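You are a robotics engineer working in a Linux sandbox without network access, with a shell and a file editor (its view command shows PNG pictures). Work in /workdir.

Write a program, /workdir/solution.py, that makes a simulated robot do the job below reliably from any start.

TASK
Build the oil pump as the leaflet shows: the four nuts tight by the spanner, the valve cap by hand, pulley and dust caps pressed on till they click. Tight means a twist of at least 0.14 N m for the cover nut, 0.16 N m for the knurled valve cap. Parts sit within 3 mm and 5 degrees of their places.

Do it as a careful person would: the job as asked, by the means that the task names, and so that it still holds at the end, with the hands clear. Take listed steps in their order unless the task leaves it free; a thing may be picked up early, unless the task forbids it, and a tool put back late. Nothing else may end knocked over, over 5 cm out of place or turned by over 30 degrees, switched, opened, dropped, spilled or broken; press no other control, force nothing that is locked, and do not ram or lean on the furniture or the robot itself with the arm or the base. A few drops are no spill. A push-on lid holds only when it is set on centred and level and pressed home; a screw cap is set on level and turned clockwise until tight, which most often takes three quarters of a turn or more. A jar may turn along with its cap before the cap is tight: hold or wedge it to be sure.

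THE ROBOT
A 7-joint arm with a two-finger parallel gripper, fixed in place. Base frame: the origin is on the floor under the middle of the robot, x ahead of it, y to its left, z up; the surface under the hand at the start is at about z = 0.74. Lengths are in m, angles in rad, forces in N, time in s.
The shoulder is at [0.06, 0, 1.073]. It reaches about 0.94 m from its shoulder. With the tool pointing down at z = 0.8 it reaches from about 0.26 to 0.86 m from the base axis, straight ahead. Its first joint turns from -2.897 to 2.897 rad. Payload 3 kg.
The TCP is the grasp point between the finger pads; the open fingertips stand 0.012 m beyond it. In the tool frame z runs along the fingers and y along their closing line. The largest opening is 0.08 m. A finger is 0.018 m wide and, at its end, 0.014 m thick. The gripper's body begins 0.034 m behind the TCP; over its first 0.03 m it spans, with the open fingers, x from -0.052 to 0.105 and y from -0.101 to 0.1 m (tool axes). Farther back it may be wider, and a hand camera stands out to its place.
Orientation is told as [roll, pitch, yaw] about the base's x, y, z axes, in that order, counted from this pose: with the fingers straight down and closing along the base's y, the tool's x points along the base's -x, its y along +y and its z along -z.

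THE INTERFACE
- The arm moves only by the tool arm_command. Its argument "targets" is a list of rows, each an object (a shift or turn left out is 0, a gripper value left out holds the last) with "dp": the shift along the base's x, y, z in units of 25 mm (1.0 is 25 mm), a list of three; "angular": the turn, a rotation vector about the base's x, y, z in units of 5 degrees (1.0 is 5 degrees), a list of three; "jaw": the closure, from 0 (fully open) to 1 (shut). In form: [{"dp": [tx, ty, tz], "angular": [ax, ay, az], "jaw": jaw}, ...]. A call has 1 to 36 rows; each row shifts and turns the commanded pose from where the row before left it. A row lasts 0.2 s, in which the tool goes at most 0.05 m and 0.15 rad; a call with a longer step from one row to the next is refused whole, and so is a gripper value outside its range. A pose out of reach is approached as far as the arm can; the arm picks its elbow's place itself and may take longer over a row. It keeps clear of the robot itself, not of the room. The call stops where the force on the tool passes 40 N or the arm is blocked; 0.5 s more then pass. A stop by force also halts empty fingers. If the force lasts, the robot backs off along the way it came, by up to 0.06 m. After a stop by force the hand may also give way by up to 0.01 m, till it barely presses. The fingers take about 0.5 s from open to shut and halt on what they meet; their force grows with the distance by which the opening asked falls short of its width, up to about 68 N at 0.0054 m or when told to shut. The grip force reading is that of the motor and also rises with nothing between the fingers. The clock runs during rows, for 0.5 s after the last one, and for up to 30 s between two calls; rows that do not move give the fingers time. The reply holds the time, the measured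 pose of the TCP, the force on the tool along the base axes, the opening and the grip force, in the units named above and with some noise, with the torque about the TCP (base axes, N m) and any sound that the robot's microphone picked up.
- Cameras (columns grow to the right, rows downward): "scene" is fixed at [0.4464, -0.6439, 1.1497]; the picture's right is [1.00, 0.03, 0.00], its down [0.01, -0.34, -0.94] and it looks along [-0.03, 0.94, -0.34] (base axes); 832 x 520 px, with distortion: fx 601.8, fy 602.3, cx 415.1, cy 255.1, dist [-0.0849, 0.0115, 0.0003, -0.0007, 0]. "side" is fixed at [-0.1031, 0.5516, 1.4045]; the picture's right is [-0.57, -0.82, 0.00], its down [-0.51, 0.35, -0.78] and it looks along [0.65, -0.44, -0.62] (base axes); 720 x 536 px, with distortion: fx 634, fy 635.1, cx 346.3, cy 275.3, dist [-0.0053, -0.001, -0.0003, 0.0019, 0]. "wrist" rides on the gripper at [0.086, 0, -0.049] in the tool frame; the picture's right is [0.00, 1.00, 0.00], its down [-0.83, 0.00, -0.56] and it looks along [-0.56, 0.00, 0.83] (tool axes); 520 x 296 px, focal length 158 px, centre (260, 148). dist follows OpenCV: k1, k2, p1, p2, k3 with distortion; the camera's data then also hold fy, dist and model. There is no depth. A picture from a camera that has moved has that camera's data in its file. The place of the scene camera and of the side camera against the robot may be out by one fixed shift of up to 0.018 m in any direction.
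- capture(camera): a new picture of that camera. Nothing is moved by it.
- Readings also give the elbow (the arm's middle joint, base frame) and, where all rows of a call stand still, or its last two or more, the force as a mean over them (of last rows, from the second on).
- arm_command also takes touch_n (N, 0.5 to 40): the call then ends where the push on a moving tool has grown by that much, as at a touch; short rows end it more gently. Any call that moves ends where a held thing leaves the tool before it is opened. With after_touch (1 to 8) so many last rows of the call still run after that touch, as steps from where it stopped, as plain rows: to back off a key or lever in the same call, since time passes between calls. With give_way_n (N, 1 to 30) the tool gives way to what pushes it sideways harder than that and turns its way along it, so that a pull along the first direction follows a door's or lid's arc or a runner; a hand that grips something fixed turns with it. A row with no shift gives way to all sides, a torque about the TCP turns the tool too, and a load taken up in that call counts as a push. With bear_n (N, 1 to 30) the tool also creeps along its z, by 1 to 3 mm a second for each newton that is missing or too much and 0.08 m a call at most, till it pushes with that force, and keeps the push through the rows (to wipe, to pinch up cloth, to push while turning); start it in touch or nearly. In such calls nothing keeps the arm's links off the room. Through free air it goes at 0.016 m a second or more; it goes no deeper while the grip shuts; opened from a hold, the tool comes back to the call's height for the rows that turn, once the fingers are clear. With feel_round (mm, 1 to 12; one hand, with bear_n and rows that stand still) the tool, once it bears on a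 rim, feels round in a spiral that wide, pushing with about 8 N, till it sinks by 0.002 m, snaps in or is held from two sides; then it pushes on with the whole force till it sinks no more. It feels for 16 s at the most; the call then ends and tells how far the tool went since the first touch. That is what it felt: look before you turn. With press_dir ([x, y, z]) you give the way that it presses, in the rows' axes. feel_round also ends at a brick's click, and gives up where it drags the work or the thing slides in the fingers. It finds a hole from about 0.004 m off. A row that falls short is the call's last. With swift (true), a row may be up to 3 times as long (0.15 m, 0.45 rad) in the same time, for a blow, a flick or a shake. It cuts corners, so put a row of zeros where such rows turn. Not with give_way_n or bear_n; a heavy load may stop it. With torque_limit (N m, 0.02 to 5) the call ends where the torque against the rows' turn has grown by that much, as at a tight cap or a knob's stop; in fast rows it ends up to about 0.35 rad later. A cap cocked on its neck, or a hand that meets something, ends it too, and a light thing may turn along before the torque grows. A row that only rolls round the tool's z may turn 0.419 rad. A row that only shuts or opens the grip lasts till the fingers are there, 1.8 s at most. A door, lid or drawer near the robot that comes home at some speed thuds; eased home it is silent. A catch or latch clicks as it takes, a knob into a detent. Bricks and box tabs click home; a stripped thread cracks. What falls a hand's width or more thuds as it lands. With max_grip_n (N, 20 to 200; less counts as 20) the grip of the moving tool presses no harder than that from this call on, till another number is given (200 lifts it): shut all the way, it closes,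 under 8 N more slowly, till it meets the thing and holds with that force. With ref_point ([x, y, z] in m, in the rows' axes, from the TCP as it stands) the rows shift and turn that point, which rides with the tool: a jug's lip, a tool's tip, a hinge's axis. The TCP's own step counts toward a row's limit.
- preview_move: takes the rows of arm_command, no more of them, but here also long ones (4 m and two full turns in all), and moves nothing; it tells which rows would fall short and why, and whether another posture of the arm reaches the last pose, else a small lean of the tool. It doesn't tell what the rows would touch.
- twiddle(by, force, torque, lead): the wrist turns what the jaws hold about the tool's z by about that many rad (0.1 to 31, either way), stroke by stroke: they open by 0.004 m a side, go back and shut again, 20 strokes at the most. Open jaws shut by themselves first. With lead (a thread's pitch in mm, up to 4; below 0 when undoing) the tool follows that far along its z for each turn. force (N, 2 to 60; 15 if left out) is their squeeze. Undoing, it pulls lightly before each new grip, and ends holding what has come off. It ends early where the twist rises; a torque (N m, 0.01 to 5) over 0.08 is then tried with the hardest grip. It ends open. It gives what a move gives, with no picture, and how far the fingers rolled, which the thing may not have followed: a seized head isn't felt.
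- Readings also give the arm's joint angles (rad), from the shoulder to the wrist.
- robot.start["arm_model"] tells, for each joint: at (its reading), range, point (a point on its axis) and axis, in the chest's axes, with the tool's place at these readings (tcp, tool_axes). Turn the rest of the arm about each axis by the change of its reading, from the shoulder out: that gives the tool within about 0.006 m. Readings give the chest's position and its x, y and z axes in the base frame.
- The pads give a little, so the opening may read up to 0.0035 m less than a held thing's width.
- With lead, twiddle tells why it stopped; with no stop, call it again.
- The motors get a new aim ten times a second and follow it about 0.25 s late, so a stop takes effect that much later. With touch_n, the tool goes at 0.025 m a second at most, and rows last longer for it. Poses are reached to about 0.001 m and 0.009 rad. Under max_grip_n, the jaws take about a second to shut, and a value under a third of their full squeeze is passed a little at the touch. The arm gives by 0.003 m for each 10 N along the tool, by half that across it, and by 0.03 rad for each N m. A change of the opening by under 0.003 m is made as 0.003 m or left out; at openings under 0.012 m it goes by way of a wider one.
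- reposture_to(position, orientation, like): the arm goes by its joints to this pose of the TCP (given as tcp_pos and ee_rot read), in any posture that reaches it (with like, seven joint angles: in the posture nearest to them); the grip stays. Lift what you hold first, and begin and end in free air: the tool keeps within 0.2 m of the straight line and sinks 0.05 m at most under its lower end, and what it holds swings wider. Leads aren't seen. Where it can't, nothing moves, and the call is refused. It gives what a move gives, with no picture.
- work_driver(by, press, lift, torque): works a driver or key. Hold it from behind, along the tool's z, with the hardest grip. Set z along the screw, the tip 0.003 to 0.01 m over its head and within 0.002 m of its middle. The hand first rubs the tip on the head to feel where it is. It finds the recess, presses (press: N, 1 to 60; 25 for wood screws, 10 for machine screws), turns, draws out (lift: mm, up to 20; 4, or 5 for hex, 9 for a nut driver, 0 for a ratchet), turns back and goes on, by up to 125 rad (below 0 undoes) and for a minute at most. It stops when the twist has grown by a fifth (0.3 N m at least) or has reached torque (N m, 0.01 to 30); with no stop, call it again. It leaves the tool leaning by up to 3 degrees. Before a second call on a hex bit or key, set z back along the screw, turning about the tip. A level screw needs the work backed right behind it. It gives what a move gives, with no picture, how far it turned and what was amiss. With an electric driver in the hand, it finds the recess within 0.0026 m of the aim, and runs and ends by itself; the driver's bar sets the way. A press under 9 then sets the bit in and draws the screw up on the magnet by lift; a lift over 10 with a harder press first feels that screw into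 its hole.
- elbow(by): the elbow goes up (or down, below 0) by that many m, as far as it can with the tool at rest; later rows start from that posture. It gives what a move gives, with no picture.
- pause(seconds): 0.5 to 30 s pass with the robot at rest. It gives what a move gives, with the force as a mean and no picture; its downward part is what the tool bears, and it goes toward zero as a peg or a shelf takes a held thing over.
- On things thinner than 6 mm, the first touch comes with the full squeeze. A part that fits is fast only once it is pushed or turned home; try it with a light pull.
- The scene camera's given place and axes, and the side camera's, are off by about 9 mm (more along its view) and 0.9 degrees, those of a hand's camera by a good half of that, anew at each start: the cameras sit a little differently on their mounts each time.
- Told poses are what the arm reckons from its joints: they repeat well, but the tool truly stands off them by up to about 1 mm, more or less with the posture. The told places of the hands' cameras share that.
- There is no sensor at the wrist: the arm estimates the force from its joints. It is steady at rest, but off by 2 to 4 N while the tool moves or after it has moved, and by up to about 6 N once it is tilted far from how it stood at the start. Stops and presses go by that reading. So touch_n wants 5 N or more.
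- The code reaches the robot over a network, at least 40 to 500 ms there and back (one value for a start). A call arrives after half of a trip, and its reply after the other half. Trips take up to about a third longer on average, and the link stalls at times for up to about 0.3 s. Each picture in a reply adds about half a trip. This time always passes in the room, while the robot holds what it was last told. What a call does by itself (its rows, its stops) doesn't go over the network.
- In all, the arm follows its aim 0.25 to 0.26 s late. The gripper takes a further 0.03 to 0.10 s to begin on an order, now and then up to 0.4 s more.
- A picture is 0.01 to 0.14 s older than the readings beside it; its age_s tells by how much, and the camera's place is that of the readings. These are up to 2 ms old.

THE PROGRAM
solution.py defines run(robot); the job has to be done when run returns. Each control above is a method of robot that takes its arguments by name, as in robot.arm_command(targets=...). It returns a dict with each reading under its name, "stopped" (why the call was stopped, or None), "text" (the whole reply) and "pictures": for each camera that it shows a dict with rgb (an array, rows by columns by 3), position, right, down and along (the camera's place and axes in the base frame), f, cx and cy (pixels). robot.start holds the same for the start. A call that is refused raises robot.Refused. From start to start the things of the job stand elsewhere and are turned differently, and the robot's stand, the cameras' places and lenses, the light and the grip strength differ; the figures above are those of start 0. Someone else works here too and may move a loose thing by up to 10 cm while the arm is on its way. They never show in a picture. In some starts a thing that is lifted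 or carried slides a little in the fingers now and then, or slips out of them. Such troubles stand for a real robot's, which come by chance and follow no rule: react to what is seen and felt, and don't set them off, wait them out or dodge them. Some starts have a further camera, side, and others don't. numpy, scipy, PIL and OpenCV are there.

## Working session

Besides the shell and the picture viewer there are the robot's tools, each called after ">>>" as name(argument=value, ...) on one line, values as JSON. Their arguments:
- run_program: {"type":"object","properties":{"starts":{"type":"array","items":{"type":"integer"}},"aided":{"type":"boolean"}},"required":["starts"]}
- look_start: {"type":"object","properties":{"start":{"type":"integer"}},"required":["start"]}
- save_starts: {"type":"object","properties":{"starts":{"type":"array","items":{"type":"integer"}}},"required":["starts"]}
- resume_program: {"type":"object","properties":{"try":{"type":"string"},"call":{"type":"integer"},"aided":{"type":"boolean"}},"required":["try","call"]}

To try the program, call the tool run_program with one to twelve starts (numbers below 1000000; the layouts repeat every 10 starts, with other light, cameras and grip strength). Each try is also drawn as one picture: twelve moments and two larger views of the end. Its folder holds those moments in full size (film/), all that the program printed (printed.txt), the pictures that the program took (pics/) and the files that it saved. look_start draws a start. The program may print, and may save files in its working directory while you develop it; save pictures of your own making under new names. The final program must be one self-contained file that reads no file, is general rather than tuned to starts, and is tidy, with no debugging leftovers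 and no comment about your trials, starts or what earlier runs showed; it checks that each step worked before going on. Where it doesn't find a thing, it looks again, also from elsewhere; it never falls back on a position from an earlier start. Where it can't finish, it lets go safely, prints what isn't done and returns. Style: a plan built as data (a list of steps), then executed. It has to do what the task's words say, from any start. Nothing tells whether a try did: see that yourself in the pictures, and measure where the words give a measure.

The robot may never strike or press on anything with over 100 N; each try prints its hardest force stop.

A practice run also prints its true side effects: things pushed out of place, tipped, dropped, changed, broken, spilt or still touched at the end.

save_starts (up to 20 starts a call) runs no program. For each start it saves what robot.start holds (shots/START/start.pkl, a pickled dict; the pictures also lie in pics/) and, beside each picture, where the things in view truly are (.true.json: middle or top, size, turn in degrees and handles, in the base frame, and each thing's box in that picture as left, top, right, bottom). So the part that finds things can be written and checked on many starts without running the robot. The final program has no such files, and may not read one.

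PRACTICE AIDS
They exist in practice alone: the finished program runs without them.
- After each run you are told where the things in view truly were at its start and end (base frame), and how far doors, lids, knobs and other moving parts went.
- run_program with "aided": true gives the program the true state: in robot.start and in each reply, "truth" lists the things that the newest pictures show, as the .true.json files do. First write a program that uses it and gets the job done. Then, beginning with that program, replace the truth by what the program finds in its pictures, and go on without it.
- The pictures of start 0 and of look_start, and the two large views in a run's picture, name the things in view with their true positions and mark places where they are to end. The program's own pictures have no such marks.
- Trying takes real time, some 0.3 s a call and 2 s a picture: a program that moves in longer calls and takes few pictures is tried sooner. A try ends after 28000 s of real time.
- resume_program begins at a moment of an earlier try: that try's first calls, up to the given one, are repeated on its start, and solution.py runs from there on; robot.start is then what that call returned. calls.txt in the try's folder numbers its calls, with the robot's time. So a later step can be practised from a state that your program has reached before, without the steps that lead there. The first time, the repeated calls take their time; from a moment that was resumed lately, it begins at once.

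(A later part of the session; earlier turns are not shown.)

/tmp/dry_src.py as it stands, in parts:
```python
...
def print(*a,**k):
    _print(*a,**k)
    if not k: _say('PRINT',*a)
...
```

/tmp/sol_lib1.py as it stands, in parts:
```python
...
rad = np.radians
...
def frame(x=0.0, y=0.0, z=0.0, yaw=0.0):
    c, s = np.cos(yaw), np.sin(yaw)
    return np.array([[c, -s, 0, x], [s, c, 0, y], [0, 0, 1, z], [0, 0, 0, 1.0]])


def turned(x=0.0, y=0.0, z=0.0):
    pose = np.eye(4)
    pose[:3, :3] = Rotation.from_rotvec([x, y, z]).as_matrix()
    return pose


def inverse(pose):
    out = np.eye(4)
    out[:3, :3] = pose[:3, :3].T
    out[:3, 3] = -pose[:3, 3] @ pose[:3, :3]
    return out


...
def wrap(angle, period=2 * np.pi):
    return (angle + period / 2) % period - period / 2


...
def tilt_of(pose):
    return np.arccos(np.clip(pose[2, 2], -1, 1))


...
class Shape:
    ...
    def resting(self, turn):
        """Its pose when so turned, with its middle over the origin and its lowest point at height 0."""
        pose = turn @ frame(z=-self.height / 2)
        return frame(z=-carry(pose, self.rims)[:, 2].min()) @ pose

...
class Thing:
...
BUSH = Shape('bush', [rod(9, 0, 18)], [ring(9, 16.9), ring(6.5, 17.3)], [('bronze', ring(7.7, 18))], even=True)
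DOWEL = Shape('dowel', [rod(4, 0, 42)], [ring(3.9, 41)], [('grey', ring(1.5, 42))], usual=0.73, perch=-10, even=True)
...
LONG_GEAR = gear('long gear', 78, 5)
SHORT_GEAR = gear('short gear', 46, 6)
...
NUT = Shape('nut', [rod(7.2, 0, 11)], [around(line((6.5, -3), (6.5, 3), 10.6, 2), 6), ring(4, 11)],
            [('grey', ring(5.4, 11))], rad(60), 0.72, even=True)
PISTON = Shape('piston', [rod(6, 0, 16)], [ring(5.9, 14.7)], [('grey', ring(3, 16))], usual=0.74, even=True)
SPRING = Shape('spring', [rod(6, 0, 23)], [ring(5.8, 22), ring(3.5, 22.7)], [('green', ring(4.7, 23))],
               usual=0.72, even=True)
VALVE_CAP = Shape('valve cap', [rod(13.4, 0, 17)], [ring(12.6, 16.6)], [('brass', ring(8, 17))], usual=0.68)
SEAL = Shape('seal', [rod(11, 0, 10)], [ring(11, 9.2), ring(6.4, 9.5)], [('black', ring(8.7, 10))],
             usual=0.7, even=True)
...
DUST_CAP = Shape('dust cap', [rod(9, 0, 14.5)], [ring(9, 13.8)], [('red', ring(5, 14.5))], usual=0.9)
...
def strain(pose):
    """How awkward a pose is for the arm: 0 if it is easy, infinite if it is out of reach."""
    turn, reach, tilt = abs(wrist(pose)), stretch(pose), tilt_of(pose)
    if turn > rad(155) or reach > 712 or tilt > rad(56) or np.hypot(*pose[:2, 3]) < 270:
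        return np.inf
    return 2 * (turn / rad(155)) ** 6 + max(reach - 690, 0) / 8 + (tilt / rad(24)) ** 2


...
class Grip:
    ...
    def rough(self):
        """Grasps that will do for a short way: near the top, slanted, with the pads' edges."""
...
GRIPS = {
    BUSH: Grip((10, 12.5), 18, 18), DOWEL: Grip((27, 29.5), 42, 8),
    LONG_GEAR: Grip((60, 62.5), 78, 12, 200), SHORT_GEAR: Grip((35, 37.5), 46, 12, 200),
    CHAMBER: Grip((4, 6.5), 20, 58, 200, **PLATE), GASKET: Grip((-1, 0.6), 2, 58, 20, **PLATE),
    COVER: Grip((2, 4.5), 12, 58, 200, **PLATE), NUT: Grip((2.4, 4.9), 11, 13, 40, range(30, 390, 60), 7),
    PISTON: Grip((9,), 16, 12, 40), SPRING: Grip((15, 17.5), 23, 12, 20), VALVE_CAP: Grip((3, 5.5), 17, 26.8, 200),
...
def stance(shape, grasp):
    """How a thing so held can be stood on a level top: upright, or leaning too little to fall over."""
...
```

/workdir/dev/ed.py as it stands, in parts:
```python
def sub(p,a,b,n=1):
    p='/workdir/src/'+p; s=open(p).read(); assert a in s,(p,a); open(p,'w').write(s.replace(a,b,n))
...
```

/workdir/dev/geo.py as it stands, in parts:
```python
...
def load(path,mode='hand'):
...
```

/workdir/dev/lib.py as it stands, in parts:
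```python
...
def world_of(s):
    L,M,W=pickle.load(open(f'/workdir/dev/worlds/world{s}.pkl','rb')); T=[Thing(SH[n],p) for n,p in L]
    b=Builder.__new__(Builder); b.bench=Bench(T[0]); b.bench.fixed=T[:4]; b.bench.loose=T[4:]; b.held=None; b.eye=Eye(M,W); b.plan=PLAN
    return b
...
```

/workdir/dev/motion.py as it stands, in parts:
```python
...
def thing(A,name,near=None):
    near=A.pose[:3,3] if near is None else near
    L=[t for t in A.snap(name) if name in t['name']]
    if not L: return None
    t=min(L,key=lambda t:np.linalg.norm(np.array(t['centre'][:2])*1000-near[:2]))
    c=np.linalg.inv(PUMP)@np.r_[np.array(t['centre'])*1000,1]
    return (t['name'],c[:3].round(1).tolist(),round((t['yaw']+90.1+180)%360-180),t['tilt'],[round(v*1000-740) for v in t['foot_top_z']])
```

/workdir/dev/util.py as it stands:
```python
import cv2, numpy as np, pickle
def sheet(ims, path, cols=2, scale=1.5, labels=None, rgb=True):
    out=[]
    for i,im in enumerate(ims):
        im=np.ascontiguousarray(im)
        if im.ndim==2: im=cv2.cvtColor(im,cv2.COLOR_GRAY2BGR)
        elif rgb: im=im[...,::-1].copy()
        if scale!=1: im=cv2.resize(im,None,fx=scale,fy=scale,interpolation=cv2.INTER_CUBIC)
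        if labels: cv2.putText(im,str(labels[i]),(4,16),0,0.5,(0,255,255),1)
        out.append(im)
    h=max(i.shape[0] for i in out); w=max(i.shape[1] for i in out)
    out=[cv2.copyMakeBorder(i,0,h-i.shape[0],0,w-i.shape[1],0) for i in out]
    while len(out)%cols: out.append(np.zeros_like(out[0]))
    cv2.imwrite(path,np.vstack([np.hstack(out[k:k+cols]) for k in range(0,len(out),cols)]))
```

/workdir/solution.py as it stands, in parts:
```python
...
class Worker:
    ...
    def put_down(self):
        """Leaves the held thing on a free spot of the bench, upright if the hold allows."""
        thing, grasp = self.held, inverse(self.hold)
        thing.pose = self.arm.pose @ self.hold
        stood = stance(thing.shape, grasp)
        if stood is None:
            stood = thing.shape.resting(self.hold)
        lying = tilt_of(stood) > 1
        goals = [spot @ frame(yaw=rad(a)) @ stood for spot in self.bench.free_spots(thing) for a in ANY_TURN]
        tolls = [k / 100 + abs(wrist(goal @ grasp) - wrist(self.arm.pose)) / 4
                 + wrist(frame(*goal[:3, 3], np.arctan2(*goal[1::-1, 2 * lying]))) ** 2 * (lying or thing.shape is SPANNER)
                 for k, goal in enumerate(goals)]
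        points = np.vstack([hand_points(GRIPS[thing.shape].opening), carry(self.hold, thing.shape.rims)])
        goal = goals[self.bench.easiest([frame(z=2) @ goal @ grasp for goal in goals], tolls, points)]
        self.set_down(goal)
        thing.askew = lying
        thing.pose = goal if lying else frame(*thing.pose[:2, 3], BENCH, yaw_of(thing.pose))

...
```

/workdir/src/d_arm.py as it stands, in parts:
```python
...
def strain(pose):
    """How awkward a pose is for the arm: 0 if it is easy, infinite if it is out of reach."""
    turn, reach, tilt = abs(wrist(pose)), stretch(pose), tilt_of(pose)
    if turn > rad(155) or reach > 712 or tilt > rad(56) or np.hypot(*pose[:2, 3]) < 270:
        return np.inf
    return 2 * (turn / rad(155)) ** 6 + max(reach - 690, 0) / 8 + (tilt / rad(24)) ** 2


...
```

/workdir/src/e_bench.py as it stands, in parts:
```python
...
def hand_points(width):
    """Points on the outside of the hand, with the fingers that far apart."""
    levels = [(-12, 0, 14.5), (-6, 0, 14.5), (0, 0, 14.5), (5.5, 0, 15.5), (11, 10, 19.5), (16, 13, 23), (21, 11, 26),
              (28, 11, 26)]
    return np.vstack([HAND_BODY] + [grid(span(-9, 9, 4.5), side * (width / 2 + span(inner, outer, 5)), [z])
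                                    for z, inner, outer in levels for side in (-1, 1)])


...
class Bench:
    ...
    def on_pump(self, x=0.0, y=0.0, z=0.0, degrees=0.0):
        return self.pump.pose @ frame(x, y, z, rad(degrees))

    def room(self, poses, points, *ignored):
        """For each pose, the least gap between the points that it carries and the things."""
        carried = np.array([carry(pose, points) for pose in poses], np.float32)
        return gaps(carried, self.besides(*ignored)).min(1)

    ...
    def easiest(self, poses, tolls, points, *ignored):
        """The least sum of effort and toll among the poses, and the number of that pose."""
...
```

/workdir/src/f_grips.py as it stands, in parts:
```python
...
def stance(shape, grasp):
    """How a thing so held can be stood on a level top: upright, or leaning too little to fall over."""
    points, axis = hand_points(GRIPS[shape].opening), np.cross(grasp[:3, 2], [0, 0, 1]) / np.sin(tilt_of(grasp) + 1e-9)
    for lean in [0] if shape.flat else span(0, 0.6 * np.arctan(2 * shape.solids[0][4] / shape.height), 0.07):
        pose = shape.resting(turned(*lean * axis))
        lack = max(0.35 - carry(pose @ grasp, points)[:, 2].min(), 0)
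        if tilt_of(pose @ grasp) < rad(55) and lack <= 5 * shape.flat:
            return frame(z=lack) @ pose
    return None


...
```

```bash
cd /workdir; cat dev/inject.py; cat dev/rec.py; cat dev/build.sh; cat dev/log.sh; (time python3 dev/dry.py 10) 2>&1 | tail -15
```

```text
# ---- dev: drops made on purpose, to try the recovery (starts from 500 on)
if _START>=500:
    _rng=np.random.default_rng(_START); _todo=[None]; TRIES=3
    _SKIP={12,13,14,16,17,18,19}
    _c2=carry_out
    def carry_out(b,step):
        k=_k[0]
        if k in _SKIP: _k[0]+=1; return True
        _todo[0]=k if step.shape and k!=15 or k==20 else None
        if k==15: _c2(b,step); b.move(b.bench.on_pump(0,60,120,180 if abs(wrist(b.bench.on_pump(0,60,120,180)))<2.5 else 90)); return True
        ok=_c2(b,step)
        if not ok:
            _say('FAILED',k,step.name); print('FAILED',k)
            try: b.recover(step)
            except Trouble: pass
        return True
    _mv=Worker.move
    def move(s,goal,width=None):
        if s.held and _todo[0] is not None:
            _todo[0]=None; real=s.arm.robot
            class R:
                Refused=real.Refused
                def arm_command(q,targets,**k):
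                    i=int(_rng.integers(1,len(targets))); rows=[dict(r) for r in targets[:i+2]]; rows[i]['jaw']=max(0,1-(s.arm.width+8)/80)
                    r=real.arm_command(targets=rows,**k); h=r.get('heard')
                    r=real.arm_command(targets=[{'jaw':1.0}]); r['stopped']='the held thing left the tool'
                    _say('INJECTED drop of',s.held.shape.name,'row',i,'of',len(targets),h); return r
            s.arm.robot=R()
            try: return _mv(s,goal,width)
            finally: s.arm.robot=real
        return _mv(s,goal,width)
    Worker.move=move


# ---- dev recorder
cv2.setNumThreads(1)
import resource as _rs, pickle as _pk, time as _tm, traceback as _tb, sys as _sys
_T0=_tm.time(); _RESUME=None; _UNTIL=999
_dbg=open('dbg.txt','w',buffering=1)
def _say(*a): print(f'[{_rec.n} t{_rec.t:.0f}]',*a,file=_dbg)
_print=print
def print(*a,**k):
    _print(*a,**k)
    if not k: _say('PRINT',*a)
class _Rec:
    def __init__(s, robot):
        s._r=robot; s.start=robot.start; s.Refused=robot.Refused; s.f=open('rec.pkl','wb'); s.add(('start',{},s._slim(robot.start))); s.n=0; s.t=0; s.truth=[]
    def add(s,x): _pk.dump(x,s.f); s.f.flush()
    def _slim(s,r):
        d={k:v for k,v in r.items() if k not in('pictures','arm_model')}
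        p=(r.get('pictures') or {}).get('wrist')
        if p: d['png']=cv2.imencode('.png',p['rgb'])[1]; d['lens']={k:p[k] for k in('f','cx','cy')}
        return d
    def __getattr__(s,name):
        f=getattr(s._r,name)
        def g(**k):
            r=f(**k); s.add((name,k,s._slim(r))); s.n+=1; s.t=r.get('t',s.t)
            if name=='capture': s.truth=r.get('truth') or []
            if r.get('stopped') or r.get('heard') or any(q.startswith('out of') for q in r):
                _say('   stop:',(r.get('stopped') or '').replace('the force on the tool changed by as much as was asked','touch').split('; the comm')[0][:150],r.get('heard') or '',[q for q in r if q.startswith('out of')] or '','z%.1f'%(r['tcp_pos'][2]*1000-740),r['contact_force'],'w%.1f'%(r['gripper_width']*1000))
            return r
        return g
def _f(T):
    w=Rotation.from_matrix((frame(yaw=-yaw_of(T))@T)[:3,:3]).as_rotvec(degrees=True)
    return f'({T[0,3]:.1f},{T[1,3]:.1f},{T[2,3]:.1f}|{np.degrees(yaw_of(T)):.1f}'+(f'|{w[0]:.1f},{w[1]:.1f})' if abs(w).max()>.2 else ')')
def _true(t):
    L=[u for u in _rec.truth if t.shape.name.split()[0] in u['name'] and t.shape.name.split()[-1] in u['name']]
    if not L: return ''
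    u=min(L,key=lambda u:np.linalg.norm(np.array(u['centre'])*1000-t.middle))
    return f"true-seen {(np.array(u['centre'])*1000-t.middle).round(1).tolist()} dyaw {np.degrees(wrap(rad(u['yaw'])-yaw_of(t.pose),t.shape.period or 1e-9)):.1f} tilt {u['tilt']}"
def _wrap(cls,name,after):
    f=getattr(cls,name)
    def g(s,*a,**k):
        r=None
        try:
            r=f(s,*a,**k); return r
        finally:
            try: after(s,r,*a,**k)
            except Exception as e: _say('dbg',name,repr(e))
    setattr(cls,name,g)
_P=lambda s,T:_f(inverse(s.bench.pump.pose)@T)
_SH={v.name:v for v in list(globals().values()) if isinstance(v,Shape)}
class _Pk(_pk.Pickler):
    def persistent_id(s,o):
        if isinstance(o,Shape): return o.name
    def reducer_override(s,o):
        return NotImplemented
def _plain(o):
    if isinstance(o,Thing): return ('Thing',o.shape.name,o.pose,o.score,o.askew)
    if isinstance(o,list): return [_plain(x) for x in o]
    return o
def _unplain(o):
    if isinstance(o,tuple) and o and isinstance(o[0],str) and o[0]=='Thing': return Thing(_SH[o[1]],*o[2:])
    if isinstance(o,list): return [_unplain(x) for x in o]
    return o
def _state(b):
    return dict(mount=b.eye.mount,white=b.eye.white,aim=b.arm.aim,bench={k:_plain(v) for k,v in vars(b.bench).items()},
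                own={k:_plain(v) for k,v in vars(b).items() if k not in('robot','arm','eye','bench','plan')})
_carry=carry_out; _k=[0]
def carry_out(b,step):
    k=_k[0]; _k[0]+=1
    if _RESUME:
        S=_pk.load(open(_RESUME,'rb'))
        if k<S['k']: return True
        if k==S['k']:
            b.eye.mount=S['mount']; b.eye.white=S['white']; b.arm.aim=S['aim']; b.bench=Bench(None); _rec.n=S['n']
            for q,v in S['bench'].items(): setattr(b.bench,q,_unplain(v))
            b.bench.pump=b.bench.fixed[0]
            for q,v in S['own'].items(): setattr(b,q,_unplain(v))
    if k>=_UNTIL: raise SystemExit
    if b.bench: _pk.dump(dict(_state(b),k=k,n=_rec.n),open(f'state_{k}.pkl','wb'))
    _say(f'== {k} {step.name} {step.place} cpu {_tm.process_time():.0f} real {_tm.time()-_T0:.0f}')
    return _carry(b,step)
_run=run
def run(robot):
    global _rec
    _rec=_Rec(robot); t0=_tm.time()
    try: _run(_rec)
    except SystemExit: pass
    except Exception: print(_tb.format_exc()[-700:])
    finally: _say('end real',round(_tm.time()-t0),'MB',_rs.getrusage(0).ru_maxrss//1000)
_wrap(Worker,'look_round',lambda s,r,*a:_say('pump',_f(s.bench.pump.pose),'mount',(s.eye.mount-MOUNT)[:3,3].round(1),'missing',[q.name for q in s.missing()],'worst',min((round(t.score,2),t.shape.name) for t in s.bench.loose),'askew',[t.shape.name for t in s.bench.loose if t.askew]))
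_wrap(Worker,'search',lambda s,r,*a:_say('searched',_P(s,a[0]),'missing',[(q.name,_truths(s,q)) for q in s.missing()],'last',s.bench.loose and (s.bench.loose[-1].shape.name,_P(s,s.bench.loose[-1].pose),round(s.bench.loose[-1].score,2)),f'cpu {_tm.process_time():.0f}'))
def _truths(s,q):
    return [(carry(inverse(s.bench.pump.pose),np.array(u['centre'])*1000).round().tolist(),u['tilt']) for u in _rec.truth if q.name.split()[0] in u['name'] and q.name.split()[-1] in u['name']]
_wrap(Worker,'visit',lambda s,r,t:_say('visit',t.shape.name,len(r),_P(s,t.pose),f'{t.score:.2f}',_true(t)))
_wrap(Worker,'take',lambda s,r,t,*a:_say('took',_P(s,t.pose),f'{t.score:.2f}',_true(t),'hand',_P(s,s.arm.pose),'hold',_f(s.hold),f'w{s.arm.width:.1f}'))
def _truehand(s,t):
    L=[u for u in _rec.truth if t.shape.name.split()[0] in u['name'] and t.shape.name.split()[-1] in u['name']]
    if not L: return ''
    u=min(L,key=lambda u:np.linalg.norm(np.array(u['centre'])*1000-t.middle)); e=Thing(t.shape,s.arm.pose@s.hold)
    return f"TRUE in hand {(s.arm.pose[:3,:3].T@(np.array(u['centre'])*1000-e.middle)).round(1).tolist()} dyaw {np.degrees(wrap(rad(u['yaw'])-yaw_of(e.pose),t.shape.period or 1e-9)):.1f} tilt {u['tilt']}"
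def _hs(s,r):
    e=Thing(r.shape,s.arm.pose@s.hold); R=s.arm.pose[:3,:3].T
    _say('hold seen',(R@(r.middle-e.middle)).round(1).tolist(),np.degrees(R@turn_between(e.pose,r.pose)).round(1).tolist(),f'{r.score:.2f}',_truehand(s,r),f'w{s.arm.width:.1f}',_f(s.hold) if r.shape is SPANNER else '')
_wrap(Worker,'check_hold',_hs)
_wrap(Builder,'sight_nut',lambda s,r,*a:_say('nut',_P(s,r.pose),f'{r.score:.2f}',_true(r)))
_wrap(Builder,'lower',lambda s,r,*a,**k:_say('lowered',r,_P(s,s.arm.pose@s.hold),s.arm.force))
_wrap(Builder,'seated',lambda s,r,st,t:_say('seated',r,_P(s,t.pose),f'{t.score:.2f}',_true(t)))
_wrap(Builder,'window',lambda s,r,*a:_say('window',np.degrees(np.array(r)-yaw_of(s.bench.pump.pose)).round()))
_wrap(Builder,'wind',lambda s,r,*a,**k:_say('wound',r))
_wrap(Builder,'choose_corner',lambda s,r,*a:_say('corner',_P(s,r[0]),np.degrees(r[1]).round(),_true(a[0])))
_wrap(Builder,'twist_on',lambda s,r,*a:_dbg.write(f'{r:.2f} '))

_sg=sound_grasp
def sound_grasp(b,t,st,goal):
    r=_sg(b,t,st,goal); I=inverse(b.pump.pose)
    if b.loose: _say('grasp',r and (_f(I@t.pose@r[0])+' -> '+_f(I@r[1]@r[0])))
    return r
_wrap(Worker,'put_down',lambda s,r,*a:_say('put down',_P(s,s.bench.loose[-1].pose),'hand',_P(s,s.arm.pose)))
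_wrap(Builder,'fit_spanner',lambda s,r,*a:_say('SPANNER ON' if r[1] else 'SPANNER JAM'))
import os as _os
_START=int(''.join(c for c in _os.getcwd().split('start')[-1] if c.isdigit()) or 0) if 'start' in _os.getcwd() else -1
#!/bin/bash
cd /workdir; if [ "$1" = final ]; then cat src/*.py > solution.py; else cat src/*.py dev/rec.py $@ > solution.py; fi; python3 -m py_compile solution.py && wc -l solution.py; rm -rf __pycache__
#!/bin/bash
# usage: dev/log.sh RUN FROMSTEP TOSTEP
awk -v a=$2 -v b=${3:-99} '/\] == /{for(i=1;i<=NF;i++)if($i=="==")k=$(i+1)} k>=a&&k<=b' /workdir/runs/$1/dbg.txt | sed 's/true-seen/Δ/; s/dyaw -\?0.0 //; s/ tilt 0//; s/stopped in //' | cut -c1-${W:-230}
the pump is built
world 10 time 1267 calls 835 cpu 4

real	0m4.160s
user	0m4.741s
sys	0m0.144s
```

```bash
cd /workdir; (time timeout 550 python3 dev/dry.py 13 2) 2>&1 | tail -25; df -h /workdir | tail -1; ls runs | tail -3
```

```text
set in a bush: the part has slipped out of the fingers
set in a bush: the part has slipped out of the fingers
set in a dowel: the part has slipped out of the fingers
set in a dowel: there is no good hold on the dowel
set in a dowel: there is no good hold on the dowel
set in a dowel: there is no good hold on the dowel
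not done: set in a dowel
world 13 time 440 calls 380 cpu 22

real	0m21.877s
user	0m23.401s
sys	0m0.396s
/dev/vda        252G  2.9G   79G   4% /
046_start501
046_start502
046_start508
```

```bash
cd /workdir; tail -40 /tmp/dry_dbg.txt | cut -c1-220; cat dev/dry.py
```

```text
[252 t307] put down (131.3,-115.2,4.6|-145.4|0.0,90.0) hand (114.0,-127.1,28.7|120.1)
[258 t311] visit dowel 3 (131.3,-115.2,4.6|-145.4|0.0,90.0) 1.00 
[258 t311] grasp None
[265 t319] took (131.3,-115.2,4.6|-145.4|0.0,90.0) 1.00  hand (114.0,-127.1,30.1|120.1) hold (1.6,-20.9,-9.5|94.5|0.0,90.0) w7.5
[267 t321] hold seen [0.0, 0.0, 0.0] [0.0, 0.0, 0.0] 0.10  w7.5 
[270 t325] put down (131.3,-115.2,4.6|-145.4|0.0,90.0) hand (114.0,-127.1,28.7|120.1)
[276 t330] visit dowel 3 (131.3,-115.2,4.6|-145.4|0.0,90.0) 1.00 
[276 t330] grasp None
[283 t338] took (131.3,-115.2,4.6|-145.4|0.0,90.0) 1.00  hand (114.0,-127.1,30.1|120.1) hold (1.6,-20.9,-9.5|94.5|0.0,90.0) w7.5
[285 t339] hold seen [0.0, 0.0, 0.0] [0.0, 0.0, 0.0] 0.10  w7.5 
[288 t344] put down (131.3,-115.2,4.6|-145.4|0.0,90.0) hand (114.0,-127.1,28.7|120.1)
[294 t348] visit dowel 3 (131.3,-115.2,4.6|-145.4|0.0,90.0) 1.00 
[294 t348] grasp None
[301 t356] took (131.3,-115.2,4.6|-145.4|0.0,90.0) 1.00  hand (114.0,-127.1,30.1|120.1) hold (1.6,-20.9,-9.5|94.5|0.0,90.0) w7.5
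[303 t358] hold seen [0.0, 0.0, 0.0] [0.0, 0.0, 0.0] 0.10  w7.5 
[306 t362] put down (131.3,-115.2,4.6|-145.4|0.0,90.0) hand (114.0,-127.1,28.7|120.1)
[306 t362] PRINT set in a dowel: there is no good hold on the dowel
[313 t368] visit dowel 3 (131.3,-115.2,4.6|-145.4|0.0,90.0) 1.00 
[313 t368] grasp None
[320 t376] took (131.3,-115.2,4.6|-145.4|0.0,90.0) 1.00  hand (114.0,-127.1,30.1|120.1) hold (1.6,-20.9,-9.5|94.5|0.0,90.0) w7.5
[322 t377] hold seen [0.0, 0.0, 0.0] [0.0, 0.0, 0.0] 0.10  w7.5 
[325 t382] put down (131.3,-115.2,4.6|-145.4|0.0,90.0) hand (114.0,-127.1,28.7|120.1)
[331 t386] visit dowel 3 (131.3,-115.2,4.6|-145.4|0.0,90.0) 1.00 
[331 t386] grasp None
[338 t394] took (131.3,-115.2,4.6|-145.4|0.0,90.0) 1.00  hand (114.0,-127.1,30.1|120.1) hold (1.6,-20.9,-9.5|94.5|0.0,90.0) w7.5
[340 t396] hold seen [0.0, 0.0, 0.0] [0.0, 0.0, 0.0] 0.10  w7.5 
[343 t400] put down (131.3,-115.2,4.6|-145.4|0.0,90.0) hand (114.0,-127.1,28.7|120.1)
[349 t405] visit dowel 3 (131.3,-115.2,4.6|-145.4|0.0,90.0) 1.00 
[349 t405] grasp None
[356 t413] took (131.3,-115.2,4.6|-145.4|0.0,90.0) 1.00  hand (114.0,-127.1,30.1|120.1) hold (1.6,-20.9,-9.5|94.5|0.0,90.0) w7.5
[358 t415] hold seen [0.0, 0.0, 0.0] [0.0, 0.0, 0.0] 0.10  w7.5 
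[361 t419] put down (131.3,-115.2,4.6|-145.4|0.0,90.0) hand (114.0,-127.1,28.7|120.1)
[367 t424] visit dowel 3 (131.3,-115.2,4.6|-145.4|0.0,90.0) 1.00 
[367 t424] grasp None
[374 t432] took (131.3,-115.2,4.6|-145.4|0.0,90.0) 1.00  hand (114.0,-127.1,30.1|120.1) hold (1.6,-20.9,-9.5|94.5|0.0,90.0) w7.5
[376 t433] hold seen [0.0, 0.0, 0.0] [0.0, 0.0, 0.0] 0.10  w7.5 
[379 t438] put down (131.3,-115.2,4.6|-145.4|0.0,90.0) hand (114.0,-127.1,28.7|120.1)
[379 t438] PRINT set in a dowel: there is no good hold on the dowel
[379 t438] PRINT not done: set in a dowel
[380 t440] end real 22 MB 107
"""dry run against a kinematic stand-in: catches coding errors only.  usage: dry.py WORLD [drop seed]"""
import sys,glob,os,pickle,time,tempfile
W=int(sys.argv[1]); SEED=int(sys.argv[2]) if len(sys.argv)>2 else None
d=tempfile.mkdtemp(); os.makedirs(d+'/x_start1'); os.chdir(d+'/x_start1')
src=''.join(open(f).read() for f in sorted(glob.glob('/workdir/src/*.py'))+['/workdir/dev/rec.py']); open('/tmp/dry_src.py','w').write(src)
exec(compile(src,'/tmp/dry_src.py','exec'))
rng=np.random.default_rng(SEED); B=[None]; dropped=set(); fallen=[]
def judge(views,thing,others=()): return 1.0
def fit(views,thing,*a,**k): thing.score=1.0; return thing
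def best_fit(views,guesses,*a,**k):
    t=guesses[len(guesses)//2-6 if len(guesses)>100 else 0]; t.score=1.0 if len(guesses)<100 else 0.1; return t
View.develop=lambda s:setattr(s,'clear',np.ones((296,520),np.uint8))
def look_round(s,step):
    L,M,Wh=pickle.load(open(f'/workdir/dev/worlds/world{W}.pkl','rb')); T=[Thing(_SH[n],p) for n,p in L]
    s.bench=Bench(T[0]); s.bench.fixed=T[:4]; s.bench.loose=T[4:]; B[0]=s
    for q in s.missing(): s.bench.loose.append(Thing(q,s.bench.on_pump(121,9)@q.resting(turned(y=rad(45))),1,True))
PLAN[0]=Step('look',look_round)
def take_stock(s,views,c,hx,hy,wanted):
    while fallen:
        t=fallen.pop(); sh=t.shape; p=t.pose
        for _ in range(200):
            t.pose=frame(*p[:2,3]+rng.normal(0,15+_,2),0); t.pose[2,3]=s.floor(t.pose)
            t.pose=t.pose@sh.resting(frame(yaw=rng.uniform(0,6.28))@turned(y=0 if sh.flat or sh.radius>sh.height*.9 and sh is not SHORT_GEAR else np.pi/2))
            if gaps(carry(t.pose,sh.rims)+[0,0,.3],s.besides()).min()>0: break
        s.stand(t); s.loose.append(t)
Bench.take_stock=take_stock
_seated=Builder.seated
Builder.seated=lambda s,st,t:(setattr(t,'score',0) if t in fallen else _seated(s,st,t))
class Fake:
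    class Refused(Exception): pass
    def __init__(s): s.T=frame(440,-200,1100); s.w=80; s.t=0; s.start=s.reply(); s.turns=0
    def reply(s,**k):
        return {**dict(t=s.t,tcp_pos=(s.T[:3,3]/1000).tolist(),ee_rot=Rotation.from_matrix(s.T[:3,:3]).as_euler('xyz').tolist(),gripper_width=s.w/1000,contact_force=[0,0,0],torque=[0,0,1.],stopped=None),'joint angles':[0]*7,**k}
    def capture(s,camera): return dict(pictures=dict(wrist=dict(rgb=np.zeros((2,2,3),np.uint8),f=158,cx=260,cy=148)))
    def arm_command(s,targets,**k):
        b=B[0]; assert 1<=len(targets)<=36; s.t+=.2*len(targets)+.8
        if k.get('touch_n') and targets[0]['dp'][2]>0.01: return s.reply(stopped='touch')
        for i,r in enumerate(targets):
            assert np.linalg.norm(r['dp'])<=2.001 and np.linalg.norm(r['angular'])*rad(5)<=(.419 if np.linalg.norm(r['dp'])<.1 else .1501),r
            p=s.T[:3,3]+np.array(r['dp'])*25; s.T=turned(*np.array(r['angular'])*rad(5))@s.T; s.T[:3,3]=p
            if 'jaw' in r:
                s.w=80*(1-r['jaw'])
                if s.w==0: s.w=GRIPS[min(b.bench.loose+b.bench.built,key=lambda t:max(t.gap(carry(s.T,[[0,0,-11]]))[0],0)-t.top/1e3).shape].width-.5
            if SEED is not None and b and b.held and len(targets)>9 and not k and i==len(targets)//2 and _k[0] not in dropped:
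                dropped.add(_k[0]); s.w=0; fallen.append(b.held); return s.reply(stopped='the held thing left the tool')
        if 'torque_limit' in k and min(t.pose[2,3] for t in b.bench.built if t.shape is VALVE_CAP)<BENCH+46.2: return s.reply(stopped='torque')
        return s.reply(**(dict(heard='snap') if 'bear_n' in k else {}))
f=Fake(); t0=time.time(); run(f); _print('world',W,'time',round(f.t),'calls',_rec.n,'cpu',round(time.time()-t0)); os.system('cp dbg.txt /tmp/dry_dbg.txt; grep dbg dbg.txt | head -5; rm -r '+d)
```

```bash
cd /workdir; cat dev/lib.py; cat dev/t25.py; head -50 /tmp/dry_dbg.txt | grep -n -i "dowel" | cut -c1-200; grep -n "dowel" /tmp/dry_dbg.txt | head -12 | cut -c1-220
```

```text
import sys,glob,pickle,time,json; sys.path.insert(0,'/workdir/dev')
_src=''.join(open(f).read() for f in sorted(glob.glob('/workdir/src/*.py')))
import os,types; _p=f'/tmp/sol_lib{os.getpid()%4}.py'; open(_p,'w').write(_src); exec(compile(_src,_p,'exec')); cv2.setNumThreads(1)
from util import sheet
np.set_printoptions(precision=2,suppress=True,linewidth=200)
def hand_of(r):
    T=np.eye(4); T[:3,:3]=Rotation.from_euler('xyz',r['ee_rot']).as_matrix(); T[:3,3]=np.array(r['tcp_pos'])*1000; return T
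def show(view,things,sc=2,crop=None,others=()):
    im=view.picture.copy(); im=cv2.resize(im,None,fx=sc,fy=sc,interpolation=cv2.INTER_CUBIC)
    for t in things:
        P,uv,_=view.edges(t,others)
        for q in (uv+.5)*sc-.5: cv2.circle(im,(int(q[0]*16),int(q[1]*16)),12,(255,0,255),-1,cv2.LINE_AA,4)
    if crop:
        c=((view.project(carry(things[0].pose,[0,0,things[0].shape.height*.7]))+.5)*sc).astype(int)
        im=cv2.getRectSubPix(im,(crop,crop),(float(c[0]),float(c[1])))
    return im
def fmt(T): return f'({T[0,3]:.1f},{T[1,3]:.1f},{T[2,3]:.1f},{np.degrees(yaw_of(T)):.1f})'
NAMES={'bronze bush':'BUSH','dowel pin':'DOWEL','shaft seal':'SEAL','gear chamber':'CHAMBER','copper gasket':'GASKET','pump cover':'COVER','long-shaft gear':'LONG_GEAR','short-shaft gear':'SHORT_GEAR','valve piston':'PISTON','valve spring':'SPRING','cover nut':'NUT','valve cap':'VALVE_CAP','pulley':'PULLEY','dust cap':'DUST_CAP','spanner':'SPANNER'}
def shape_of(n):
    for k,v in NAMES.items():
        if k in n: return globals()[v]
def log_of(run):
    f=open(run+'/rec.pkl','rb'); L=[]
    try:
        while 1: L.append(pickle.load(f))
    except Exception: pass
    return L[0] if isinstance(L[0],list) else L
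def views_of(run,eye,first=0,last_call=10**9):
    L=log_of(run)[:last_call+1]; out=[]
    for i,(name,k,r) in enumerate(L):
        if 'tcp_pos' in r: last=r
        if 'png' in r and i>=first and name=='capture':
            v=View(eye,dict(r['lens'],rgb=cv2.imdecode(r['png'],1)),hand_of(last),last['gripper_width']*1000); v.truth=r.get('truth') or []; v.call=i; v.t=last['t']; out.append(v)
    return out
def survey_of(s):
    run=f'runs/031_start{s}'; P,M,n=pickle.load(open(run+'/cal.pkl','rb')); eye=Eye(M)
    V=views_of(run,eye); T=[]
    for v in V:
        for t in v.truth:
            if not any(t['name']==u['name'] and np.allclose(t['centre'],u['centre'],atol=.003) for u in T): T.append(t)
    return Thing(PUMP,P),eye,[v for v in V if v.call<n],[v for v in V if v.call>=n],T
def thing_of(t):
    sh=shape_of(t['name'])
    if sh is None: return None
    c=np.array(t['centre'])*1000; z=t['foot_top_z'][0]*1000
    if t['tilt']>170: z=t['foot_top_z'][0]*1000
    return Thing(sh,frame(c[0],c[1],z,rad(t['yaw'])))
SH={v.name:v for v in list(globals().values()) if isinstance(v,Shape)}
def world_of(s):
    L,M,W=pickle.load(open(f'/workdir/dev/worlds/world{s}.pkl','rb')); T=[Thing(SH[n],p) for n,p in L]
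    b=Builder.__new__(Builder); b.bench=Bench(T[0]); b.bench.fixed=T[:4]; b.bench.loose=T[4:]; b.held=None; b.eye=Eye(M,W); b.plan=PLAN
    return b
def unplain(o):
    if isinstance(o,tuple) and o and isinstance(o[0],str) and o[0]=='Thing': return Thing(SH[o[1]],*o[2:])
    if isinstance(o,list): return [unplain(x) for x in o]
    return o
def state_of(run,k,first=0,last=10**9):
    S=pickle.load(open(f'runs/{run}/state_{k}.pkl','rb')); b=Builder.__new__(Builder); b.eye=Eye(S['mount'],S['white']); b.bench=Bench(None)
    for q,v in S['bench'].items(): setattr(b.bench,q,unplain(v))
    b.bench.pump=b.bench.fixed[0]; b.plan=PLAN
    for q,v in S['own'].items(): setattr(b,q,unplain(v))
    L=log_of('runs/'+run); n0=min(pickle.load(open(f,'rb'))['n'] for f in glob.glob(f'runs/{run}/state_*.pkl')) if L[0][2]['t']>0 else 0
    return b,{v.call+n0:v for v in views_of('runs/'+run,b.eye,first-n0,last-n0)}
def save(ims,cols=2):
    h=max(i.shape[0] for i in ims); w=max(i.shape[1] for i in ims); ims=[np.pad(i,((0,h-i.shape[0]),(0,w-i.shape[1]),(0,0))) for i in ims]
    ims+=[ims[0]*0]*(-len(ims)%cols)
    cv2.imwrite('/workdir/v/a.png',np.vstack([np.hstack(ims[i:i+cols]) for i in range(0,len(ims),cols)])[...,::-1])
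from lib import *
rng=np.random.default_rng(int(sys.argv[1])); res=[]
for s in range(10,20):
    b=world_of(s); B=b.bench; I=inverse(B.pump.pose)
    for t in b.hemmed_in(): t.pose=B.free_spots(t)[0]
    for st in PLAN:
        if not st.seat: continue
        T=[t for t in B.loose if t.shape is st.shape]
        if not T: continue
        t=min(T,key=lambda t:apart(t.pose,B.pump.pose)); B.loose.remove(t); sh=t.shape; a=t.pose[:2,3]; c=B.on_pump(*st.place)[:2,3]
        if not sh.flat and rng.random()<.5:
            u=Thing(sh,None); f=rng.random(); lying=rng.random()<(1 if sh.height>1.8*sh.radius else .4)
            for k in range(300):
                p=a+(c-a)*f+rng.normal(0,8+k/5,2); u.pose=frame(*p,B.floor(frame(*p)))@sh.resting(frame(yaw=rng.uniform(0,6.28))@turned(y=np.pi/2*lying))
                if gaps(np.vstack([carry(u.pose,sh.rims),carry(u.pose,sh.flank[:,:3])])+[0,0,.3],B.besides()).min()>0: break
            t0=time.time()
            try:
                r='up' if rough_grasp(B,u) is not None else any_grasp(B,u) and 'move'
            except Trouble: r='NO'; print(s,sh.name,lying,(carry(I,u.middle)).round(),np.degrees(np.arctan2(*(I@u.pose)[1::-1,2])).round(),[ (o.shape.name,round(o.gap(u.middle[None])[0])) for o in B.besides() if o.gap(u.middle[None])[0]<30])
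            res.append((lying,r,time.time()-t0))
        t.pose=B.on_pump(*st.place,st.seat); B.built.append(t)
import collections; print(collections.Counter(r[:2] for r in res),max(r[2] for r in res))
39:[132 t171] == 4 set in a dowel (-42, 0) cpu 2 real 1
40:[134 t174] visit dowel 1 (199.5,-121.3,4.0|0.0) 1.00 
44:[142 t188] PRINT set in a dowel: the part has slipped out of the fingers
45:[161 t202] searched (52.9,-47.6,56.0|-27.3) missing [] last ('dowel', '(84.5,-33.7,13.9|-145.4|0.0,90.0)', 1.0) cpu 2
46:[167 t208] visit dowel 3 (84.5,-33.7,13.9|-145.4|0.0,90.0) 1.00 
39:[132 t171] == 4 set in a dowel (-42, 0) cpu 2 real 1
40:[134 t174] visit dowel 1 (199.5,-121.3,4.0|0.0) 1.00 
44:[142 t188] PRINT set in a dowel: the part has slipped out of the fingers
45:[161 t202] searched (52.9,-47.6,56.0|-27.3) missing [] last ('dowel', '(84.5,-33.7,13.9|-145.4|0.0,90.0)', 1.0) cpu 2
46:[167 t208] visit dowel 3 (84.5,-33.7,13.9|-145.4|0.0,90.0) 1.00 
51:[185 t236] visit dowel 3 (131.3,-115.2,4.6|-145.4|0.0,90.0) 1.00 
56:[203 t255] visit dowel 3 (131.3,-115.2,4.6|-145.4|0.0,90.0) 1.00 
61:[221 t273] visit dowel 3 (131.3,-115.2,4.6|-145.4|0.0,90.0) 1.00 
66:[233 t287] PRINT set in a dowel: there is no good hold on the dowel
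67:[240 t293] visit dowel 3 (131.3,-115.2,4.6|-145.4|0.0,90.0) 1.00 
72:[258 t311] visit dowel 3 (131.3,-115.2,4.6|-145.4|0.0,90.0) 1.00 
77:[276 t330] visit dowel 3 (131.3,-115.2,4.6|-145.4|0.0,90.0) 1.00 
```

```bash
cd /workdir; cat > dev/t26.py <<'E'
from lib import *
b=world_of(13); B=b.bench
def rg(bench,thing):
    shape, grip, options = thing.shape, GRIPS[thing.shape], []
    ends = [thing.pose]
    if shape.even and tilt_of(thing.pose) > 0.9:
        ends.append(thing.pose @ frame(z=shape.height) @ turned(y=np.pi))
    for toll, grasp in grip.rough():
        stood = stance(shape, grasp)
        for pose in ends if stood is not None else ():
            turns = np.degrees(np.arctan2(pose[2, 1], pose[2, 0])) + np.array([0, 180, 15, -15, 165, 195])
            options += [(toll + 8 * tilt_of(stood) + min(abs(wrap(a - np.array(grip.turns), 360)).min() / 20, 2) ** 2,
                         pose, frame(yaw=rad(a)) @ grasp) for a in turns]
    total, best = bench.easiest([pose @ grasp for _, pose, grasp in options], [toll for toll, _, _ in options], hand_points(grip.opening), thing)
    toll,pose,g=options[best]; H=pose@g
    return round(total,1),round(toll,1),round(strain(H),1),bench.room([H],hand_points(grip.opening),thing).round(1),np.degrees(tilt_of(H)).round(),np.degrees(tilt_of(g)).round(),g[:3,3].round(1)
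for sh in (DOWEL,BUSH,NUT,PISTON,SPRING,LONG_GEAR,SHORT_GEAR,DUST_CAP,SEAL,VALVE_CAP):
  print(sh.name)
  for yaw in (-145.4,0,90,180):
    t=Thing(sh,B.on_pump(131.3,-115.2)@sh.resting(frame(yaw=rad(yaw))@turned(y=np.pi/2)),1,True)
    print('  ',yaw,rg(B,t))
print(B.pump.pose[:2,3],[(t.shape.name,(inverse(B.pump.pose)@t.pose)[:2,3].round()) for t in B.fixed])
E
python3 dev/t26.py
```

```text
dowel
   -145.4 (np.float64(inf), np.float64(5.7), inf, array([-693.7], dtype=float32), np.float64(140.0), np.float64(50.0), array([ 5. , -0. , 48.3]))
   0 (np.float64(inf), np.float64(5.7), inf, array([-693.7], dtype=float32), np.float64(140.0), np.float64(50.0), array([ 5. , -0. , 48.3]))
   90 (np.float64(inf), np.float64(5.7), inf, array([-693.7], dtype=float32), np.float64(140.0), np.float64(50.0), array([ 5. , -0. , 48.3]))
   180 (np.float64(inf), np.float64(5.7), inf, array([-693.7], dtype=float32), np.float64(140.0), np.float64(50.0), array([ 5. , -0. , 48.3]))
bush
   -145.4 (np.float64(5.7), np.float64(4.9), np.float64(0.2), array([9.5], dtype=float32), np.float64(10.0), np.float64(80.0), array([ 7.9,  0. , 15.4]))
   0 (np.float64(7.4), np.float64(4.9), np.float64(1.9), array([10.], dtype=float32), np.float64(10.0), np.float64(80.0), array([ 7.9,  0. , 15.4]))
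   90 (np.float64(4.9), np.float64(3.3), np.float64(0.7), array([6.3], dtype=float32), np.float64(20.0), np.float64(70.0), array([ 7.5,  0. , 16.7]))
   180 (np.float64(7.4), np.float64(4.9), np.float64(1.9), array([10.], dtype=float32), np.float64(10.0), np.float64(80.0), array([-7.9,  0. , 15.4]))
nut
   -145.4 (np.float64(8.2), np.float64(7.3), np.float64(0.2), array([8.5], dtype=float32), np.float64(10.0), np.float64(80.0), array([ 9.4,  0. , 10.1]))
   0 (np.float64(9.8), np.float64(7.3), np.float64(1.9), array([9.3], dtype=float32), np.float64(10.0), np.float64(80.0), array([ 9.4,  0. , 10.1]))
   90 (np.float64(7.5), np.float64(5.7), np.float64(0.7), array([5.1], dtype=float32), np.float64(20.0), np.float64(70.0), array([ 8.9,  0. , 11.7]))
   180 (np.float64(9.8), np.float64(7.3), np.float64(1.9), array([9.3], dtype=float32), np.float64(10.0), np.float64(80.0), array([-9.4,  0. , 10.1]))
piston
   -145.4 (np.float64(10.5), np.float64(6.8), np.float64(2.8), array([6.1], dtype=float32), np.float64(40.0), np.float64(50.0), array([-11.5,   0. ,  14.6]))
   0 (np.float64(14.1), np.float64(6.3), np.float64(0.7), array([0.8], dtype=float32), np.float64(20.0), np.float64(70.0), array([-11.2,   0. ,  10.6]))
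   90 (np.float64(6.7), np.float64(4.8), np.float64(0.7), array([5.], dtype=float32), np.float64(20.0), np.float64(70.0), array([10.1,  0. , 13.5]))
   180 (np.float64(14.1), np.float64(6.3), np.float64(0.7), array([0.8], dtype=float32), np.float64(20.0), np.float64(70.0), array([11.2,  0. , 10.6]))
spring
   -145.4 (np.float64(10.7), np.float64(4.9), np.float64(4.3), array([4.2], dtype=float32), np.float64(50.0), np.float64(40.0), array([-10.1,   0. ,  21. ]))
   0 (np.float64(inf), np.float64(5.2), inf, array([-687.6], dtype=float32), np.float64(140.0), np.float64(50.0), array([ 5. , -0. , 29.3]))
   90 (np.float64(7.1), np.float64(5.2), np.float64(0.7), array([5.], dtype=float32), np.float64(20.0), np.float64(70.0), array([10.1,  0. , 20.5]))
   180 (np.float64(inf), np.float64(5.2), inf, array([-687.6], dtype=float32), np.float64(140.0), np.float64(50.0), array([ 5. , -0. , 29.3]))
long gear
   -145.4 (np.float64(14.7), np.float64(9.1), np.float64(2.0), array([1.7], dtype=float32), np.float64(30.0), np.float64(60.0), array([-6.5,  0. , 83.3]))
   0 (np.float64(10.8), np.float64(5.6), np.float64(3.0), array([2.8], dtype=float32), np.float64(30.0), np.float64(60.0), array([-7.6,  0. , 67.9]))
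   90 (np.float64(6.4), np.float64(3.5), np.float64(1.6), array([4.6], dtype=float32), np.float64(30.0), np.float64(60.0), array([-4.3,  0. , 73.5]))
   180 (np.float64(9.9), np.float64(5.6), np.float64(1.6), array([2.2], dtype=float32), np.float64(30.0), np.float64(60.0), array([-7.6,  0. , 67.9]))
short gear
   -145.4 (np.float64(11.7), np.float64(4.1), np.float64(4.6), array([2.], dtype=float32), np.float64(52.0), np.float64(40.0), array([-7.9,  2.1, 38.7]))
   0 (np.float64(11.2), np.float64(4.1), np.float64(4.3), array([2.1], dtype=float32), np.float64(42.0), np.float64(50.0), array([-5.9, -1.6, 47.1]))
   90 (np.float64(8.1), np.float64(2.7), np.float64(4.3), array([5.6], dtype=float32), np.float64(50.0), np.float64(40.0), array([-5.9,  0. , 40.6]))
   180 (np.float64(11.6), np.float64(4.1), np.float64(2.8), array([1.3], dtype=float32), np.float64(40.0), np.float64(50.0), array([-6.1,  0. , 47.1]))
dust cap
   -145.4 (np.float64(8.4), np.float64(4.7), np.float64(2.8), array([7.], dtype=float32), np.float64(40.0), np.float64(50.0), array([-8.4,  0. , 13. ]))
   0 (np.float64(10.0), np.float64(6.2), np.float64(0.7), array([1.9], dtype=float32), np.float64(20.0), np.float64(70.0), array([-11.2,   0. ,   9.1]))
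   90 (np.float64(5.1), np.float64(3.0), np.float64(1.1), array([6.3], dtype=float32), np.float64(20.0), np.float64(70.0), array([-7.5,  0. , 13.2]))
   180 (np.float64(7.1), np.float64(4.7), np.float64(1.9), array([10.], dtype=float32), np.float64(10.0), np.float64(80.0), array([-7.9,  0. , 11.9]))
seal
   -145.4 (np.float64(5.3), np.float64(3.4), np.float64(0.7), array([4.9], dtype=float32), np.float64(20.0), np.float64(70.0), array([ 8.9,  0. , 10.7]))
   0 (np.float64(7.1), np.float64(4.6), np.float64(1.9), array([10.], dtype=float32), np.float64(10.0), np.float64(80.0), array([7.9, 0. , 7.4]))
   90 (np.float64(4.7), np.float64(3.4), np.float64(0.7), array([10.], dtype=float32), np.float64(20.0), np.float64(70.0), array([ 8.9,  0. , 10.7]))
   180 (np.float64(7.1), np.float64(4.6), np.float64(1.9), array([10.], dtype=float32), np.float64(10.0), np.float64(80.0), array([-7.9,  0. ,  7.4]))
valve cap
   -145.4 (np.float64(7.5), np.float64(3.8), np.float64(2.8), array([6.6], dtype=float32), np.float64(40.0), np.float64(50.0), array([-3.8,  0. , 13.2]))
   0 (np.float64(9.3), np.float64(6.9), np.float64(0.6), array([3.3], dtype=float32), np.float64(18.0), np.float64(80.0), array([-8.7,  2.3,  8. ]))
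   90 (np.float64(5.0), np.float64(3.2), np.float64(1.1), array([9.5], dtype=float32), np.float64(20.0), np.float64(70.0), array([-7.5,  0. , 15.7]))
   180 (np.float64(6.8), np.float64(4.4), np.float64(1.9), array([10.], dtype=float32), np.float64(10.0), np.float64(80.0), array([-4.9,  0. , 10.9]))
[585.35 243.81] [('pump', array([0., 0.])), ('wide board', array([-242.,   22.])), ('narrow board', array([277.,   0.])), ('leaflet', array([ 21., 237.]))]
```

```bash
cd /workdir; cat dev/ed.py; python3 - <<'E'
import pickle,glob
s=pickle.load(open(glob.glob('shots/10/start.pkl')[0],'rb'))
print({k:(v if k!='joints' else None) for k,v in s['arm_model'].items()} if isinstance(s['arm_model'],dict) else s['arm_model'])
for j in s['arm_model'].get('joints',[]): print(j)
E
```

```text
def sub(p,a,b,n=1):
    p='/workdir/src/'+p; s=open(p).read(); assert a in s,(p,a); open(p,'w').write(s.replace(a,b,n))
def cut(p,a,b,new):
    p='/workdir/src/'+p; s=open(p).read(); i=s.index(a); j=s.index(b,i) if b else len(s); open(p,'w').write(s[:i]+new+s[j:])
{'at': [0.22148, -0.30491, 0.0014, 2.5316, 0.00035, 0.91438, 0.2227], 'range': [[-2.86234, 2.86234], [-1.72788, 1.72788], [-2.86234, 2.86234], [0.10472, 3.03687], [-2.86234, 2.86234], [-0.57596, 3.12414], [-3.64774, 2.07694]], 'point': [[0.06, 0.0, 0.0], [0.06, 0.0, 0.0], [-0.0326, -0.0208, 0.3014], [0.0442, -0.0034, 0.3262], [0.3901, 0.0749, 0.1574], [0.3901, 0.0749, 0.1574], [0.476, 0.0943, 0.0504]], 'axis': [[0.0, 0.0, 1.0], [-0.2197, 0.9756, 0.0], [-0.2929, -0.0659, 0.9539], [-0.221, 0.9753, -0.0004], [0.773, 0.1749, -0.6098], [-0.2207, 0.9753, -0.0001], [0.0005, 0.0, -1.0]], 'slides': [False, False, False, False, False, False, False], 'tcp': [0.476, 0.0943, -0.0496], 'tool_axes': [[-1.0, 0.0001, -0.0005], [0.0001, 1.0, 0.0], [0.0005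, 0.0, -1.0]]}
```

```bash
cd /workdir; python3 - <<'E'
import sys; sys.path.insert(0,'dev')
from ed import *
sub('d_arm.py','tilt > rad(56)','tilt > rad(66)')
sub('f_grips.py','tilt_of(pose @ grasp) < rad(55)','tilt_of(pose @ grasp) < rad(65)')
sub('f_grips.py','''        for pose in ends if stood is not None else ():
''','''        if stood is None:
            continue
        toll += 8 * tilt_of(stood) + max(tilt_of(stood @ grasp) - rad(50), 0) / rad(4)
        for pose in ends:
''')
sub('f_grips.py','''[(toll + 8 * tilt_of(stood) + min(''','''[(toll + min(''')
E
python3 dev/t26.py | head -32 | sed 's/np.float64//g; s/, dtype=float32//; s/array//g'; for s in "13 2" "15 3"; do timeout 280 python3 dev/dry.py $s 2>&1 | tail -4; done
```

```text
dowel
   -145.4 ((inf), (5.7), inf, ([-693.7]), (140.0), (50.0), ([ 5. , -0. , 48.3]))
   0 ((inf), (5.7), inf, ([-693.7]), (140.0), (50.0), ([ 5. , -0. , 48.3]))
   90 ((10.9), (7.2), (0.7), ([2.]), (20.0), (70.0), ([11.2,  0. , 36.6]))
   180 ((inf), (5.7), inf, ([-693.7]), (140.0), (50.0), ([ 5. , -0. , 48.3]))
bush
   -145.4 ((5.2), (4.4), (0.2), ([9.5]), (10.0), (80.0), ([ 7.9,  0. , 15.4]))
   0 ((6.9), (4.4), (1.9), ([10.]), (10.0), (80.0), ([ 7.9,  0. , 15.4]))
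   90 ((4.7), (3.4), (0.7), ([10.]), (20.0), (70.0), ([ 8.9,  0. , 18.7]))
   180 ((6.9), (4.4), (1.9), ([10.]), (10.0), (80.0), ([-7.9,  0. , 15.4]))
nut
   -145.4 ((8.2), (7.3), (0.2), ([8.5]), (10.0), (80.0), ([ 9.4,  0. , 10.1]))
   0 ((9.8), (7.3), (1.9), ([9.3]), (10.0), (80.0), ([ 9.4,  0. , 10.1]))
   90 ((7.5), (5.7), (0.7), ([5.1]), (20.0), (70.0), ([ 8.9,  0. , 11.7]))
   180 ((9.8), (7.3), (1.9), ([9.3]), (10.0), (80.0), ([-9.4,  0. , 10.1]))
piston
   -145.4 ((7.1), (5.3), (0.2), ([3.8]), (10.0), (80.0), ([ 8.7,  0. , 18.6]))
   0 ((8.8), (5.3), (1.9), ([3.8]), (10.0), (80.0), ([ 8.7,  0. , 18.6]))
   90 ((6.2), (4.3), (0.7), ([5.]), (20.0), (70.0), ([10.1,  0. , 13.5]))
   180 ((8.8), (5.3), (1.9), ([3.8]), (10.0), (80.0), ([-8.7,  0. , 18.6]))
spring
   -145.4 ((7.0), (5.2), (0.2), ([3.8]), (10.0), (80.0), ([ 8.7,  0. , 25.6]))
   0 ((8.8), (5.2), (2.0), ([3.8]), (10.0), (80.0), ([ 8.7,  0. , 25.6]))
   90 ((6.2), (4.3), (0.7), ([5.]), (20.0), (70.0), ([10.1,  0. , 20.5]))
   180 ((8.8), (5.2), (2.0), ([3.8]), (10.0), (80.0), ([-8.7,  0. , 25.6]))
long gear
   -145.4 ((7.9), (5.6), (1.1), ([5.3]), (20.0), (70.0), ([-7.5,  0. , 76.7]))
   0 ((10.8), (5.6), (3.0), ([2.8]), (30.0), (60.0), ([-7.6,  0. , 67.9]))
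   90 ((5.8), (3.5), (1.1), ([5.1]), (20.0), (70.0), ([-4.7,  0. , 72.7]))
   180 ((8.7), (4.1), (2.6), ([3.1]), (20.0), (70.0), ([-5.9,  0. , 69.4]))
short gear
   -145.4 ((11.1), (3.7), (6.3), ([5.3]), (60.0), (30.0), ([-8.1,  0. , 40.1]))
set in a dowel: there is no good hold on the dowel
set in a dowel: there is no good hold on the dowel
not done: set in a dowel
world 13 time 439 calls 380 cpu 22
    ~~~~~~~~~~~^^^^^^^^^^^^^^^^^^^^^^^^^^^^^^
ValueError: zero-size array to reduction operation maximum which has no identity

world 15 time 1706 calls 1268 cpu 17
```

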